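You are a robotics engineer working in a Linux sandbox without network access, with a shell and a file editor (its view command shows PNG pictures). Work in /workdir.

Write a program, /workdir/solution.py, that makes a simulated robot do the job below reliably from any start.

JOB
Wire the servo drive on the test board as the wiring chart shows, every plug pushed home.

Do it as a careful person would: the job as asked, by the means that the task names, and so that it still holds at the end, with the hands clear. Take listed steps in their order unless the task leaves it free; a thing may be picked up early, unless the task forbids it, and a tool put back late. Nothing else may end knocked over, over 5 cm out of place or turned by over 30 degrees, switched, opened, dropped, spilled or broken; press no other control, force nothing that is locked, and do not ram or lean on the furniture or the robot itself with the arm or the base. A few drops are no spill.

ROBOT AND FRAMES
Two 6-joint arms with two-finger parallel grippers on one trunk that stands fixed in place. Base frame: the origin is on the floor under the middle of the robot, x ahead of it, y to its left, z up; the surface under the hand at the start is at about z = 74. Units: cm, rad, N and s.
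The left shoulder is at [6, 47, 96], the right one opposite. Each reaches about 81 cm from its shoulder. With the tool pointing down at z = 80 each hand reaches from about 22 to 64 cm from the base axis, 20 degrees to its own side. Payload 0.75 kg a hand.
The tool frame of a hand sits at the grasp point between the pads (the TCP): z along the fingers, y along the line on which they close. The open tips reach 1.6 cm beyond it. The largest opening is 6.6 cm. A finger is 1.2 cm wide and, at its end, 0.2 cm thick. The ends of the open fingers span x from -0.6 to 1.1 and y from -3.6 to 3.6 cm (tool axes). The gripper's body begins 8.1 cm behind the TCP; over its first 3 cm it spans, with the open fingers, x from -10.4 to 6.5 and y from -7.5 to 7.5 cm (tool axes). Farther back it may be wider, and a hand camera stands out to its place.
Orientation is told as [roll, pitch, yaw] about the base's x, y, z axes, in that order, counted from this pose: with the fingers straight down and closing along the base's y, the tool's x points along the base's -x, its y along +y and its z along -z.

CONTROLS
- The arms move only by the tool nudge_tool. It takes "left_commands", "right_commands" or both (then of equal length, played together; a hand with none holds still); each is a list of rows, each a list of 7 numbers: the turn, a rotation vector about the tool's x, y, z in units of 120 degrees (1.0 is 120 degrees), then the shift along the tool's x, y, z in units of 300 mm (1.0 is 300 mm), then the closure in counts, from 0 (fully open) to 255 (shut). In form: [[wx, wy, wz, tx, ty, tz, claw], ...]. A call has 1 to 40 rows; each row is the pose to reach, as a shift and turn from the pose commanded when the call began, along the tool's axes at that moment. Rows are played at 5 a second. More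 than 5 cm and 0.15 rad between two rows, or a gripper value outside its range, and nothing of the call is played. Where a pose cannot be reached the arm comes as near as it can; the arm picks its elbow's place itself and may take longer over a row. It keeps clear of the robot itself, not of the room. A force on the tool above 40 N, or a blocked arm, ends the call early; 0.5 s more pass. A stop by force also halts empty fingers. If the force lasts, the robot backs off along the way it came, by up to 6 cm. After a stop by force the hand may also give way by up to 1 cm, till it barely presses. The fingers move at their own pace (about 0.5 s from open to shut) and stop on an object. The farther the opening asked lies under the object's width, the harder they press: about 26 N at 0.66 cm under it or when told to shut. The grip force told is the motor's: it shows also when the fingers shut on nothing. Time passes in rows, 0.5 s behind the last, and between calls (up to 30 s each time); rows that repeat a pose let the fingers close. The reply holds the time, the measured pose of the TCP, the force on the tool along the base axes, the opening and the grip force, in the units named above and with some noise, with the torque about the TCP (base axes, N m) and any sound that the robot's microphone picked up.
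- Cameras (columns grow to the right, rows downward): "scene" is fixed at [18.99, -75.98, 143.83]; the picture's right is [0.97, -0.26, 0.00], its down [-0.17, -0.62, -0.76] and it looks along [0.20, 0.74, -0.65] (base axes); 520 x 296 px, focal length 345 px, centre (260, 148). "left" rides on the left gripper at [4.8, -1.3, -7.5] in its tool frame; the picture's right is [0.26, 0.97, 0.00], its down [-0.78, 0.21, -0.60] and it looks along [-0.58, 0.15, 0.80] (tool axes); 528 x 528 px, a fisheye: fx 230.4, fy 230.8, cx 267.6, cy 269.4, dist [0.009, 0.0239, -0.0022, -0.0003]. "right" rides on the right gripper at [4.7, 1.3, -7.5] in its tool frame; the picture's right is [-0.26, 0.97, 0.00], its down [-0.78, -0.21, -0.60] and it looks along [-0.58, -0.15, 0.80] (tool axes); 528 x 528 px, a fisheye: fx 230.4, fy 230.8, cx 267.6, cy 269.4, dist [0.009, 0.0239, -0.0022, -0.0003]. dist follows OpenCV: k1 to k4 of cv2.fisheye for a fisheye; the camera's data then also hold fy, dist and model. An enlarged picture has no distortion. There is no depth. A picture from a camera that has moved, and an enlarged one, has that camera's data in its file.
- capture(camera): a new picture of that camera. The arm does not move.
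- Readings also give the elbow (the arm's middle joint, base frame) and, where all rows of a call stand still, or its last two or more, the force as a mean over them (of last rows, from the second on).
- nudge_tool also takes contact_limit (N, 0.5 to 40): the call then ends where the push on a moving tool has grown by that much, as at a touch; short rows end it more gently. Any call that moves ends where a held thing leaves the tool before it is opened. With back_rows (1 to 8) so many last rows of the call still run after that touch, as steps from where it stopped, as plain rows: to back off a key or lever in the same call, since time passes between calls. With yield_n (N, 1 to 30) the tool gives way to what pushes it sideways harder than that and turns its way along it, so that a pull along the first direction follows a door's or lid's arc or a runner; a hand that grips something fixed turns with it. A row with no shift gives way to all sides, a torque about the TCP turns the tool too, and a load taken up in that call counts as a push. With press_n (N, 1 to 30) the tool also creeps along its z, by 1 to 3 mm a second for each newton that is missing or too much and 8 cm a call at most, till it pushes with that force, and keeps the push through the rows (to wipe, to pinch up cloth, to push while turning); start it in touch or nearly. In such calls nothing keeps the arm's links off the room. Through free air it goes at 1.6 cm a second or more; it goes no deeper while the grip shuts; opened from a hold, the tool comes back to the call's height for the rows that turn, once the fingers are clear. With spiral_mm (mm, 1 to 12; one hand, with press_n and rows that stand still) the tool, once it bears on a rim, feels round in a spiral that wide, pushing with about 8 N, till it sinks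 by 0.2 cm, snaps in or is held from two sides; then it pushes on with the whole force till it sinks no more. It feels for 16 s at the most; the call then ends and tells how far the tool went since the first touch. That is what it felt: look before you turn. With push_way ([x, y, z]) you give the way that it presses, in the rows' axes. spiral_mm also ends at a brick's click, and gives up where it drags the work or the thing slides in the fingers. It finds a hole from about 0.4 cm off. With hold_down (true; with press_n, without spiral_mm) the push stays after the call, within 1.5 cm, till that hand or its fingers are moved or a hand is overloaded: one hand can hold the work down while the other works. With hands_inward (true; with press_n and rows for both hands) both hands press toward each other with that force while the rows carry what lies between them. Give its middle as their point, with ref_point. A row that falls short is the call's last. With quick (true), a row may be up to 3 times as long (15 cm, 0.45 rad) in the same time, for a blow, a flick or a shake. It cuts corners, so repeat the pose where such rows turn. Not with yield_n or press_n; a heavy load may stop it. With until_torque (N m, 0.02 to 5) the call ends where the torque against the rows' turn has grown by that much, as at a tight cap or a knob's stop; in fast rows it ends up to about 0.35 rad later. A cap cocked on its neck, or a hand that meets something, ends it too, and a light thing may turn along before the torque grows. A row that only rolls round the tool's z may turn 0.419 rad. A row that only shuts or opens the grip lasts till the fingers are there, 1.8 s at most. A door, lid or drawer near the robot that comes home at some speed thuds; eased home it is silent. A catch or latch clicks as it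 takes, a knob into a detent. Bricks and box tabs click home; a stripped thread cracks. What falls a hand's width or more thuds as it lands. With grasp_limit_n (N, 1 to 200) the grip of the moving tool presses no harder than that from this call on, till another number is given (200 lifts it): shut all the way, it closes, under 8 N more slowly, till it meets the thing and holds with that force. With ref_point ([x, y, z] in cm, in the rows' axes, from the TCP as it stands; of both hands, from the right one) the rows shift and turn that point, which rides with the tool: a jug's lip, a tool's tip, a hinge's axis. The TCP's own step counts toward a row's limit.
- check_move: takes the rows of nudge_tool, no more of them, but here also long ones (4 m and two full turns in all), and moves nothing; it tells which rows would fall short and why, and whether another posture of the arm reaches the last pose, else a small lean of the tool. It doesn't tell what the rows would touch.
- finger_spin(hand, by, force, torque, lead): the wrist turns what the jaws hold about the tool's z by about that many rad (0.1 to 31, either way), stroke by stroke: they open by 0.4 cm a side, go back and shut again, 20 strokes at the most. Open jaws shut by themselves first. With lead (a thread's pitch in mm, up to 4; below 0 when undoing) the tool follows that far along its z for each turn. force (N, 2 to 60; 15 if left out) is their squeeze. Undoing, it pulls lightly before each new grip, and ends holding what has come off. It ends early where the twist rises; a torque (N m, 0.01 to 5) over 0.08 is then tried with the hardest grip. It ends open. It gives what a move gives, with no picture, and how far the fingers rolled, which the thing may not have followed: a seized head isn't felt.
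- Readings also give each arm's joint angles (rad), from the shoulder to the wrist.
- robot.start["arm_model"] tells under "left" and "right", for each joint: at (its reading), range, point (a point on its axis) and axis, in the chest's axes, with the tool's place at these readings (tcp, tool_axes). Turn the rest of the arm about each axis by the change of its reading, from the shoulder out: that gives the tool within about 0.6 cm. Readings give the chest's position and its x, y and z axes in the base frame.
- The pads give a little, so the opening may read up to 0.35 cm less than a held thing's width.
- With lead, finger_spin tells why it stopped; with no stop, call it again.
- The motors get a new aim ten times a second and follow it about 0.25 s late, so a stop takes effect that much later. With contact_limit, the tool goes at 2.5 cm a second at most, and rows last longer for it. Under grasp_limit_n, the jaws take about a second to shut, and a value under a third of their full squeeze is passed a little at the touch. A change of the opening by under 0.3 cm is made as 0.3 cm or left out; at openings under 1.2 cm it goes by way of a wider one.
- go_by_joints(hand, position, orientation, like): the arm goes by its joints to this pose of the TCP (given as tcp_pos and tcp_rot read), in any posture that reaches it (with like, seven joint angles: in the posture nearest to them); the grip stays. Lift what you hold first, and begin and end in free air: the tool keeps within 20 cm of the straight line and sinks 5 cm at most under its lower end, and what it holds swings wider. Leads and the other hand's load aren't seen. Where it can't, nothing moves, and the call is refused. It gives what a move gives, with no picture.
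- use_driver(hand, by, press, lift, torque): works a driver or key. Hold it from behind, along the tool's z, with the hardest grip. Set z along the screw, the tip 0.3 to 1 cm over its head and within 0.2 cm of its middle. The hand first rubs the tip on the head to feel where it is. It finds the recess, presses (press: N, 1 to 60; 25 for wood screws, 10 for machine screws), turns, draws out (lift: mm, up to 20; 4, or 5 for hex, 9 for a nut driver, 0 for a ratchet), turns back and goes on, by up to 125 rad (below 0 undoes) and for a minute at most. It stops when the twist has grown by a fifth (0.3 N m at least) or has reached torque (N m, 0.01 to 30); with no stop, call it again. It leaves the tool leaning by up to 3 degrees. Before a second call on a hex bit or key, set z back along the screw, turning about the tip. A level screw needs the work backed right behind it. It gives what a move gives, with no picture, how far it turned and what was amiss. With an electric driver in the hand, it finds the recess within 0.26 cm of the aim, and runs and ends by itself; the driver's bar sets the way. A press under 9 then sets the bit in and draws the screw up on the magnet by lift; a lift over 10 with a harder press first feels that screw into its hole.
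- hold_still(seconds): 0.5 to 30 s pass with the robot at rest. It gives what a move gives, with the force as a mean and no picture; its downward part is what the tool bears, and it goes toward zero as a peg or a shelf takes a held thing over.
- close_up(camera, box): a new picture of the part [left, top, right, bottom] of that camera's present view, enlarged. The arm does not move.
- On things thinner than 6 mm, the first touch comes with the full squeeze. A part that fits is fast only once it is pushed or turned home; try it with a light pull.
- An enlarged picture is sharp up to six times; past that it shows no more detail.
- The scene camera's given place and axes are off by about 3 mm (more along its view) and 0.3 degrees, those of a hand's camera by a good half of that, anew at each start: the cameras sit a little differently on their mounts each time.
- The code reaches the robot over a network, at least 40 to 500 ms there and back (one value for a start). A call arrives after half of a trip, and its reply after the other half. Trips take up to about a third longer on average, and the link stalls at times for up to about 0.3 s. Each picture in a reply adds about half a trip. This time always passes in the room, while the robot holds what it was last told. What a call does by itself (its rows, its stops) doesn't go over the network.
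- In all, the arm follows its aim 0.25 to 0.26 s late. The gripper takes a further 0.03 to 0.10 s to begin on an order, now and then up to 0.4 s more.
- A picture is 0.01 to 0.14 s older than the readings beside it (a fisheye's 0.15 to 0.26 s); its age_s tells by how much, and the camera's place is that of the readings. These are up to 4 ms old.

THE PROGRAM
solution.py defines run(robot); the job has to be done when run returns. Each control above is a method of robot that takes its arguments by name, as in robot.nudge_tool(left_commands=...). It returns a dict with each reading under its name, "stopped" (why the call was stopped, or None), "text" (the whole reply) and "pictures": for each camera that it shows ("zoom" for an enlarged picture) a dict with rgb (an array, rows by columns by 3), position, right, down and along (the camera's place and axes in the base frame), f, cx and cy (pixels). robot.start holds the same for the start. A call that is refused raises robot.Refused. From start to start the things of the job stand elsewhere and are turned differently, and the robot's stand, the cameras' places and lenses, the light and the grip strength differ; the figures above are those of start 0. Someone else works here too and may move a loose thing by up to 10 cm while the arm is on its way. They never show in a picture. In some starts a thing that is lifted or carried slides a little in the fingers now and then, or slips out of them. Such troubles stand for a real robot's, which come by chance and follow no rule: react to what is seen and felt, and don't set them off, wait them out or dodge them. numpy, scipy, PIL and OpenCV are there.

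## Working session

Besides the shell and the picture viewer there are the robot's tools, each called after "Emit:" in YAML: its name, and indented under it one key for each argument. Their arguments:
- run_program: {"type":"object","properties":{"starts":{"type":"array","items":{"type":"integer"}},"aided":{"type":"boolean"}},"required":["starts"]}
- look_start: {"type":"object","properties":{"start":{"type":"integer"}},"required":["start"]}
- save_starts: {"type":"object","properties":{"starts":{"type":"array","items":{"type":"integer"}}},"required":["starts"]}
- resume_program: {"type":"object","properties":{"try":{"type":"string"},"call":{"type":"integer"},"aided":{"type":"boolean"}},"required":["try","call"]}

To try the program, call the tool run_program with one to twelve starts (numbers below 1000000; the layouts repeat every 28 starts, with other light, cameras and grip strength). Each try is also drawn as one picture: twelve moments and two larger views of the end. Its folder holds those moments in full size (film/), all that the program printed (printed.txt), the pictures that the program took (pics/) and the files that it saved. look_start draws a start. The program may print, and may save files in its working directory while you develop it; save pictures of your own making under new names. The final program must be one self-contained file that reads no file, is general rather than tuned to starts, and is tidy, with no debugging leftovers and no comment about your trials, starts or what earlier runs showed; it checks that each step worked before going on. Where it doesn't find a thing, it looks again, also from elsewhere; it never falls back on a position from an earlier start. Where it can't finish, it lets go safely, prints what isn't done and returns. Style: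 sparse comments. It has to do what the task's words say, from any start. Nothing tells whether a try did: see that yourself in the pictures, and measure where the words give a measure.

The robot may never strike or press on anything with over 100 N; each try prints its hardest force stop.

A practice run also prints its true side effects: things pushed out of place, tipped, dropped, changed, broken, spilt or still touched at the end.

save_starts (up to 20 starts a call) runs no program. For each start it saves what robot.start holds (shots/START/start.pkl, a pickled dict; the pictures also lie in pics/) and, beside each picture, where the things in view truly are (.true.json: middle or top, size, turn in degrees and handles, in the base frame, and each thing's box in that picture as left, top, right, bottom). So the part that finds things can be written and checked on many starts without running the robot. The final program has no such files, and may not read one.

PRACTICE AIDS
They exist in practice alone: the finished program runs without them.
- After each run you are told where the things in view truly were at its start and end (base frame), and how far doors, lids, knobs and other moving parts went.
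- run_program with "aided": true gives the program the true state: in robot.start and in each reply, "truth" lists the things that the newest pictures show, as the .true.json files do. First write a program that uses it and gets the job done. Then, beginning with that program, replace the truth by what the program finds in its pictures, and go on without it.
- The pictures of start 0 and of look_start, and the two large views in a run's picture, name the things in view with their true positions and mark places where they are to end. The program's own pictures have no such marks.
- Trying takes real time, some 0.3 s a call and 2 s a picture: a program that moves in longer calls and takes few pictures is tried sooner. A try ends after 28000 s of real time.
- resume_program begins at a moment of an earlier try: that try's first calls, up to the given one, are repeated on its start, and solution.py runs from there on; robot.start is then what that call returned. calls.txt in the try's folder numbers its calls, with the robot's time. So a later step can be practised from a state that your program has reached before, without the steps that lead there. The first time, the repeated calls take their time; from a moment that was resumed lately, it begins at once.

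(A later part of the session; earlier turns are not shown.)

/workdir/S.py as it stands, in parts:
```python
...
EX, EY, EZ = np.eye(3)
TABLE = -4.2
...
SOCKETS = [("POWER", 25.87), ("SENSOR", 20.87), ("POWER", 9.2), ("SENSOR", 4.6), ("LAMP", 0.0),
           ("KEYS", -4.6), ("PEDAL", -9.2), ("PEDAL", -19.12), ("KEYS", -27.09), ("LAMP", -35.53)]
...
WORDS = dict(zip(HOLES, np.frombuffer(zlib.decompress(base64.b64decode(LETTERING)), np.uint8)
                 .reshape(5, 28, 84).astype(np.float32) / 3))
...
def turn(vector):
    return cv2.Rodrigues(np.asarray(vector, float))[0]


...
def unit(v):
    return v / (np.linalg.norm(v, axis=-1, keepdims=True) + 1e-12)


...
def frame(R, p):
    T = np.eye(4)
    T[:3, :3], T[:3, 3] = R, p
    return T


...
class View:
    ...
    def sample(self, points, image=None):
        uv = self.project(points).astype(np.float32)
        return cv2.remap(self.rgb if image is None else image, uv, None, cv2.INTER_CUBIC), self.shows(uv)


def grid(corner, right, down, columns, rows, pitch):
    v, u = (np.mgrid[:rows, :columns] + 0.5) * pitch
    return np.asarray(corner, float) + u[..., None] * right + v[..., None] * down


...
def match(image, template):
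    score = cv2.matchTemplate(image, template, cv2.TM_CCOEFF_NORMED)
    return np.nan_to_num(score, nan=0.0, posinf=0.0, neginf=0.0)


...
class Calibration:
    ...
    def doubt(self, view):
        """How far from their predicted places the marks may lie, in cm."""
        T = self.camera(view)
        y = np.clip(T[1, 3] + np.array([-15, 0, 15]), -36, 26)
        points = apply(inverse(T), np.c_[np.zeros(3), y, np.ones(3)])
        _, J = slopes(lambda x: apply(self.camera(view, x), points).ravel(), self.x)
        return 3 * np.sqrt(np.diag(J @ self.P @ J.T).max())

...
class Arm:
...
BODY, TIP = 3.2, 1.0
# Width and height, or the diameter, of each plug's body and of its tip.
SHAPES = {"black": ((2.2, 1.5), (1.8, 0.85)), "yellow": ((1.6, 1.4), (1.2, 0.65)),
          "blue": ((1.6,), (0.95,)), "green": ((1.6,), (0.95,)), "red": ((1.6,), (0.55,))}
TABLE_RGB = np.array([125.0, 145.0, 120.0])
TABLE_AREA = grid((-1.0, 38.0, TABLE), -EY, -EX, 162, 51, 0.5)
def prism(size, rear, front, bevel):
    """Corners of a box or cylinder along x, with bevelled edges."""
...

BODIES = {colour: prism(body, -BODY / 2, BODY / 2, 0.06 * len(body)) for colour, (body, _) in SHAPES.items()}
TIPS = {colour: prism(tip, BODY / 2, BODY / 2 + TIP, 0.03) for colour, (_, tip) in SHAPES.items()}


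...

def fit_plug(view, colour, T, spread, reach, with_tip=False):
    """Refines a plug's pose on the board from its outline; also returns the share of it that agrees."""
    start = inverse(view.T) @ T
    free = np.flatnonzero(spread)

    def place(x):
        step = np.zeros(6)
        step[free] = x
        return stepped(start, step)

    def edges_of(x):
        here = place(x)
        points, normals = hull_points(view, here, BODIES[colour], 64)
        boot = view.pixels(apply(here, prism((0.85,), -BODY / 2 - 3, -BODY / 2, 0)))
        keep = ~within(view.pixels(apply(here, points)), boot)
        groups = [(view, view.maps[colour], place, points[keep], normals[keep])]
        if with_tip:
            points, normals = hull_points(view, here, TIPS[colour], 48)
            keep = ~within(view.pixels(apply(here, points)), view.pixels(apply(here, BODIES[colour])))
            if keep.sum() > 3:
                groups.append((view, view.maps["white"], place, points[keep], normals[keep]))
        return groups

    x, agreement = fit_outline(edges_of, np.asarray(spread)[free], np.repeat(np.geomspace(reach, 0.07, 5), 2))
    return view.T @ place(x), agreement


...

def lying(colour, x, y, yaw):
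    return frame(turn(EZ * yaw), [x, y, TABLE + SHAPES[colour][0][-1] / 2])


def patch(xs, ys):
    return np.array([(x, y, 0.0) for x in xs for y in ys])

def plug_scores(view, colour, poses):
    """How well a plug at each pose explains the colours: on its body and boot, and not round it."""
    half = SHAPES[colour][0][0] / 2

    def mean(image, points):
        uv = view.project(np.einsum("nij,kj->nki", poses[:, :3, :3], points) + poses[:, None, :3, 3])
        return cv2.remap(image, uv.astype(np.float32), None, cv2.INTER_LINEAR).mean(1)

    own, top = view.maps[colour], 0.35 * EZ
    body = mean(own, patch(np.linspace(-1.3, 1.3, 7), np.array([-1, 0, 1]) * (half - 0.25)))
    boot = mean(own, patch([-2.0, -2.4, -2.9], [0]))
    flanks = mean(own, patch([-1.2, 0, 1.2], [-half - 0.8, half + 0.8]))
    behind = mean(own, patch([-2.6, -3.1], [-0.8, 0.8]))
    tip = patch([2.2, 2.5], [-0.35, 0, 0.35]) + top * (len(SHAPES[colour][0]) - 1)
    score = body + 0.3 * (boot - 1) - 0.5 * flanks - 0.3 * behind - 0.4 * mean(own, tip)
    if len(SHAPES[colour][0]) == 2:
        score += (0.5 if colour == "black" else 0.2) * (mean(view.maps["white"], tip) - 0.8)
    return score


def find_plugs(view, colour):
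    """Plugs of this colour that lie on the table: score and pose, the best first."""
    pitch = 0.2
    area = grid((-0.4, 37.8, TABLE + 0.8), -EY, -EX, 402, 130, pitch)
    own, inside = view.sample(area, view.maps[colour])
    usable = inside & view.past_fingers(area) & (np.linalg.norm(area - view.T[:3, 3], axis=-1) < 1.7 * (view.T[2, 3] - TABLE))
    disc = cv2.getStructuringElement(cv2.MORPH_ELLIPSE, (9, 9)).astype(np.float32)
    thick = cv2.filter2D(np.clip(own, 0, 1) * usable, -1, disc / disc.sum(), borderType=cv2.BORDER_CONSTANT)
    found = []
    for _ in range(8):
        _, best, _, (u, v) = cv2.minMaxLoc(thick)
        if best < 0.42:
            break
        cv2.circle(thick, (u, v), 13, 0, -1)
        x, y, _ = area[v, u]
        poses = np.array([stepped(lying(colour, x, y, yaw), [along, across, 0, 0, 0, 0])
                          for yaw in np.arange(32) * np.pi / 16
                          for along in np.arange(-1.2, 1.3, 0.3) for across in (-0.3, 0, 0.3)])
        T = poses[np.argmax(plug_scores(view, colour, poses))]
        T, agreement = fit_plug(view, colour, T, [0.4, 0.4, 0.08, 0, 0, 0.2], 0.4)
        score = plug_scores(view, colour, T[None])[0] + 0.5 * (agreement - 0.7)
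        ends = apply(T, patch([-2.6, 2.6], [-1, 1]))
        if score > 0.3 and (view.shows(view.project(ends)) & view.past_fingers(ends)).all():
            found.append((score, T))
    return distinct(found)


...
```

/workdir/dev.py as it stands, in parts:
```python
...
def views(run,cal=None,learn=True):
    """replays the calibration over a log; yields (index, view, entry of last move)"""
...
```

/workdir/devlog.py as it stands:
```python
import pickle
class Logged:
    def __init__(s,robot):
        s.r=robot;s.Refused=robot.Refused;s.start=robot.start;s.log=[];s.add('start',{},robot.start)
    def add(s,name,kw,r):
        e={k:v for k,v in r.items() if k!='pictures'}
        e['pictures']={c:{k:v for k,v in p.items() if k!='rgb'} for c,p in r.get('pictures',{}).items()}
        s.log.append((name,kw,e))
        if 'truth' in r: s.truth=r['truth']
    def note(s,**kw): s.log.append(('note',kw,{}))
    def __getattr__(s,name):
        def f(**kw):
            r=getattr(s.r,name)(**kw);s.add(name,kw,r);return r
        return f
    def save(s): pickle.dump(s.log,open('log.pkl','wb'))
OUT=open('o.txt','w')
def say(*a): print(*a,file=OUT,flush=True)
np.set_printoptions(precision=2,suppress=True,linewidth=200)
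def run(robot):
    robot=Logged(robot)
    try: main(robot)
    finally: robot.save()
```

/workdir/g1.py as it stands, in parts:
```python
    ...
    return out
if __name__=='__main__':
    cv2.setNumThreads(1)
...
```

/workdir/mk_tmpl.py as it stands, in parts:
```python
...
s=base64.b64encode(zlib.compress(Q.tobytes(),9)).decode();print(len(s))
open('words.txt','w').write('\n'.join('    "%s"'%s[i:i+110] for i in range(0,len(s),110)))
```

View /workdir/v/a.png

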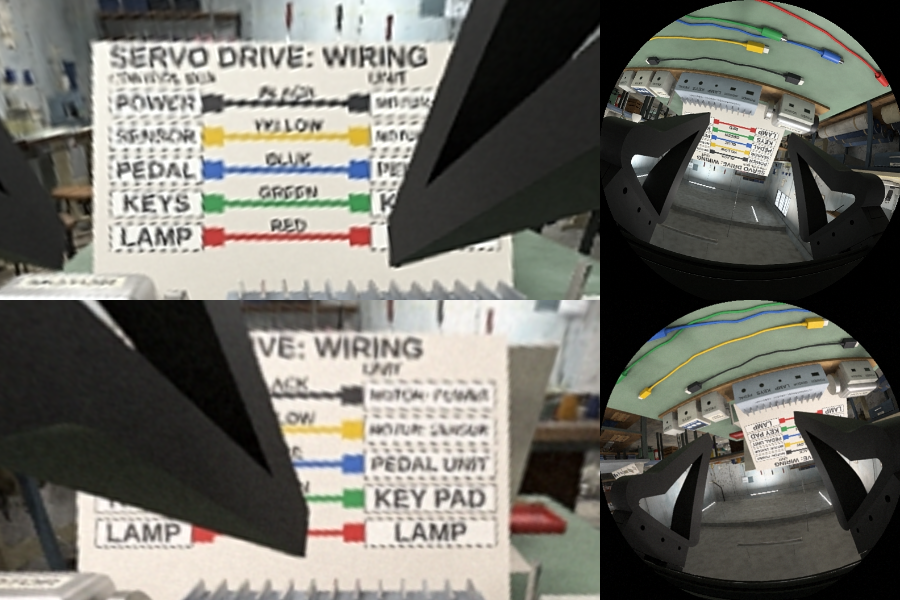

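```bash
cd /workdir && python3 - <<'E'
import re
s=open('src/d_plugs.py').read()
s=s.replace('''SHAPES = {"black": ((2.2, 1.5), (1.8, 0.85)), "yellow": ((1.6, 1.4), (1.2, 0.65)),
          "blue": ((1.6,), (0.95,)), "green": ((1.6,), (0.95,)), "red": ((1.6,), (0.55,))}
''','''SHAPES = {"POWER": ((2.2, 1.5), (1.8, 0.85)), "SENSOR": ((1.6, 1.4), (1.2, 0.65)),
          "PEDAL": ((1.6,), (0.95,)), "KEYS": ((1.6,), (0.95,)), "LAMP": ((1.6,), (0.55,))}
NOSE = BODY / 2 + TIP
COLOURS = ("black", "yellow", "blue", "green", "red")
''')
s=s.replace('''BODIES = {colour: prism(body, -BODY / 2, BODY / 2, 0.06 * len(body)) for colour, (body, _) in SHAPES.items()}
TIPS = {colour: prism(tip, BODY / 2, BODY / 2 + TIP, 0.03) for colour, (_, tip) in SHAPES.items()}
''','''BOOT = prism((0.85,), -BODY / 2 - 3, -BODY / 2, 0)


class Lead:
    """A lead with its two sockets. A plug's frame sits in the middle of its body, with x toward the tip."""

    def __init__(self, word, colour):
        self.word, self.colour = word, colour
        size, tip = SHAPES[word]
        self.width, self.height, self.flat = size[0], size[-1], len(size) == 2
        self.body = prism(size, -BODY / 2, BODY / 2, 0.06 * len(size))
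        self.tip = prism(tip, BODY / 2, NOSE, 0.03)
        self.sockets = [y for name, y in SOCKETS if name == word]
        self.length = 47.5 if word == "LAMP" else 34.0
        self.home = []

    def free(self):
        return [y for y in self.sockets if y not in self.home]

    def lying(self, x, y, yaw):
        return frame(turn(EZ * yaw), [x, y, TABLE + self.height / 2])


def plugged(y, depth=TIP, z=0.0):
    """A plug whose tip is that deep in the socket at y."""
    return frame(np.eye(3), [depth - NOSE, y, z])


def bearing(P):
    return np.arctan2(P[1, 0], P[0, 0])
''')
s=s.replace('''def lying(colour, x, y, yaw):
    return frame(turn(EZ * yaw), [x, y, TABLE + SHAPES[colour][0][-1] / 2])


''','')
s=s.replace('def fit_plug(view, colour,','def fit_plug(view, lead,').replace('BODIES[colour]','lead.body').replace('TIPS[colour]','lead.tip')
s=s.replace('view.maps[colour]','view.maps[lead.colour]').replace('prism((0.85,), -BODY / 2 - 3, -BODY / 2, 0)))','BOOT))')
s=s.replace('def plug_scores(view, colour,','def plug_scores(view, lead,').replace('SHAPES[colour][0][0] / 2','lead.width / 2')
s=s.replace('top * (len(SHAPES[colour][0]) - 1)','top * lead.flat').replace('if len(SHAPES[colour][0]) == 2:','if lead.flat:').replace('if colour == "black" else 0.2','if lead.colour == "black" else 0.2')
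s=s.replace('def find_plugs(view, colour):','def find_plugs(view, lead):').replace('Plugs of this colour that','Plugs of this lead that').replace('lying(colour, x, y, yaw)','lead.lying(x, y, yaw)').replace('plug_scores(view, colour,','plug_scores(view, lead,').replace('fit_plug(view, colour,','fit_plug(view, lead,')
open('src/d_plugs.py','w').write(s)
E
cat > src/e_chart.py <<'E'
# ---------------------------------------------------------------- the chart

INKS = {"black": (0.25, 0.25, 0.27), "yellow": (1.0, 0.85, 0.2), "blue": (0.2, 0.42, 0.95),
        "green": (0.2, 0.72, 0.36), "red": (0.9, 0.2, 0.2)}


def read_chart(view):
    """The colour of the lead in each socket label's row; None if the picture leaves a doubt."""
    rgb, inside = view.sample(grid((31.0, 42.0, 28.0), -EY, -unit(np.array([0.565, 0, 1])), 700, 340, 0.1))
    grey = cv2.cvtColor(rgb, cv2.COLOR_RGB2GRAY).astype(np.float32) * inside
    grey += np.float32(4) * (np.indices(grey.shape).sum(0) % 2)
    best = (0.0,)
    for size in np.geomspace(0.8, 1.5, 15):
        words = [cv2.GaussianBlur(cv2.resize(1 - ink, None, fx=size, fy=size), (0, 0), 1.2) for ink in WORDS.values()]
        scores = np.array([cv2.dilate(match(grey, word), np.ones((1, 7))) for word in words])
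        u = np.argmax(scores.max(1).sum(0))
        if scores[:, :, u].max(1).sum() > best[0]:
            best = (scores[:, :, u].max(1).sum(), size, u, scores[:, :, u])
    _, size, u, scores = best
    rows = scores.argmax(1) + 14 * size
    say('chart', round(size, 2), scores.max(1), rows)  #DEV
    if scores.max(1).min() < 0.6 or np.diff(np.sort(rows)).min() < 22 * size or u + 115 * size > 695:
        return None
    colours = {}
    for word, v in zip(WORDS, rows):
        paper = np.percentile(cv2.getRectSubPix(rgb, (60, 24), (u + 42 * size, v)).reshape(-1, 3), 85, axis=0)
        ink = cv2.getRectSubPix(rgb, (7, 7), (u + 95 * size, v)).mean((0, 1)) / (paper + 1)
        off = {colour: np.linalg.norm(ink - shade) for colour, shade in INKS.items()}
        say(word, ink, round(min(off.values()), 2))  #DEV
        if min(off.values()) < 0.35:
            colours[word] = min(off, key=off.get)
    return colours if len(set(colours.values())) == len(WORDS) else None
E
cat > build.py <<'E'
import sys,glob,re
def core(dev):
    s='\n\n'.join(open(f).read() for f in sorted(glob.glob('src/*.py')))
    s=s.replace('@WORDS@',open('words.txt').read())
    return s if dev else ''.join(l for l in s.splitlines(True) if '#DEV' not in l)
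if __name__=='__main__':
    open('S.py','w').write(core(True)+'\ndef say(*a): VERBOSE and print(*a)\ndef note(**k): pass\nVERBOSE=True\n')
    s=core(len(sys.argv)>1)
    for f in sys.argv[1:]: s+='\n\n'+open(f).read()
    open('solution.py','w').write(s)
E
python3 build.py devlog.py && python3 - <<'E'
from dev import *
from S import *
cal,V=views('runs/012_start0')
for v in V[:3]+V[6:8]: print(read_chart(v))
E
```

```text
chart 1.05 [0.767 0.71  0.801 0.747 0.714] [125.663 158.663 259.663 225.663 192.663]
POWER [0.31  0.307 0.312] 0.09
SENSOR [0.931 0.782 0.288] 0.13
LAMP [0.782 0.267 0.261] 0.15
KEYS [0.309 0.63  0.383] 0.14
PEDAL [0.305 0.452 0.771] 0.21
{'POWER': 'black', 'SENSOR': 'yellow', 'LAMP': 'red', 'KEYS': 'green', 'PEDAL': 'blue'}
chart 1.05 [0.742 0.718 0.802 0.748 0.685] [125.663 158.663 258.663 225.663 192.663]
POWER [0.305 0.306 0.316] 0.09
SENSOR [0.881 0.735 0.277] 0.18
LAMP [0.762 0.272 0.266] 0.17
KEYS [0.304 0.615 0.379] 0.15
PEDAL [0.298 0.437 0.755] 0.22
{'POWER': 'black', 'SENSOR': 'yellow', 'LAMP': 'red', 'KEYS': 'green', 'PEDAL': 'blue'}
chart 1.05 [0.729 0.675 0.793 0.715 0.678] [124.663 157.663 258.663 225.663 191.663]
POWER [0.269 0.271 0.283] 0.03
SENSOR [0.864 0.719 0.241] 0.19
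LAMP [0.757 0.251 0.244] 0.16
KEYS [0.279 0.601 0.361] 0.14
PEDAL [0.272 0.418 0.741] 0.22
{'POWER': 'black', 'SENSOR': 'yellow', 'LAMP': 'red', 'KEYS': 'green', 'PEDAL': 'blue'}
chart 0.8 [0.827 0.882 0.651 0.51  0.676] [119.2 153.2 187.2 153.2 118.2]
None
chart 0.8 [0.825 0.897 0.643 0.566 0.674] [125.2 158.2 192.2 158.2 125.2]
None
```

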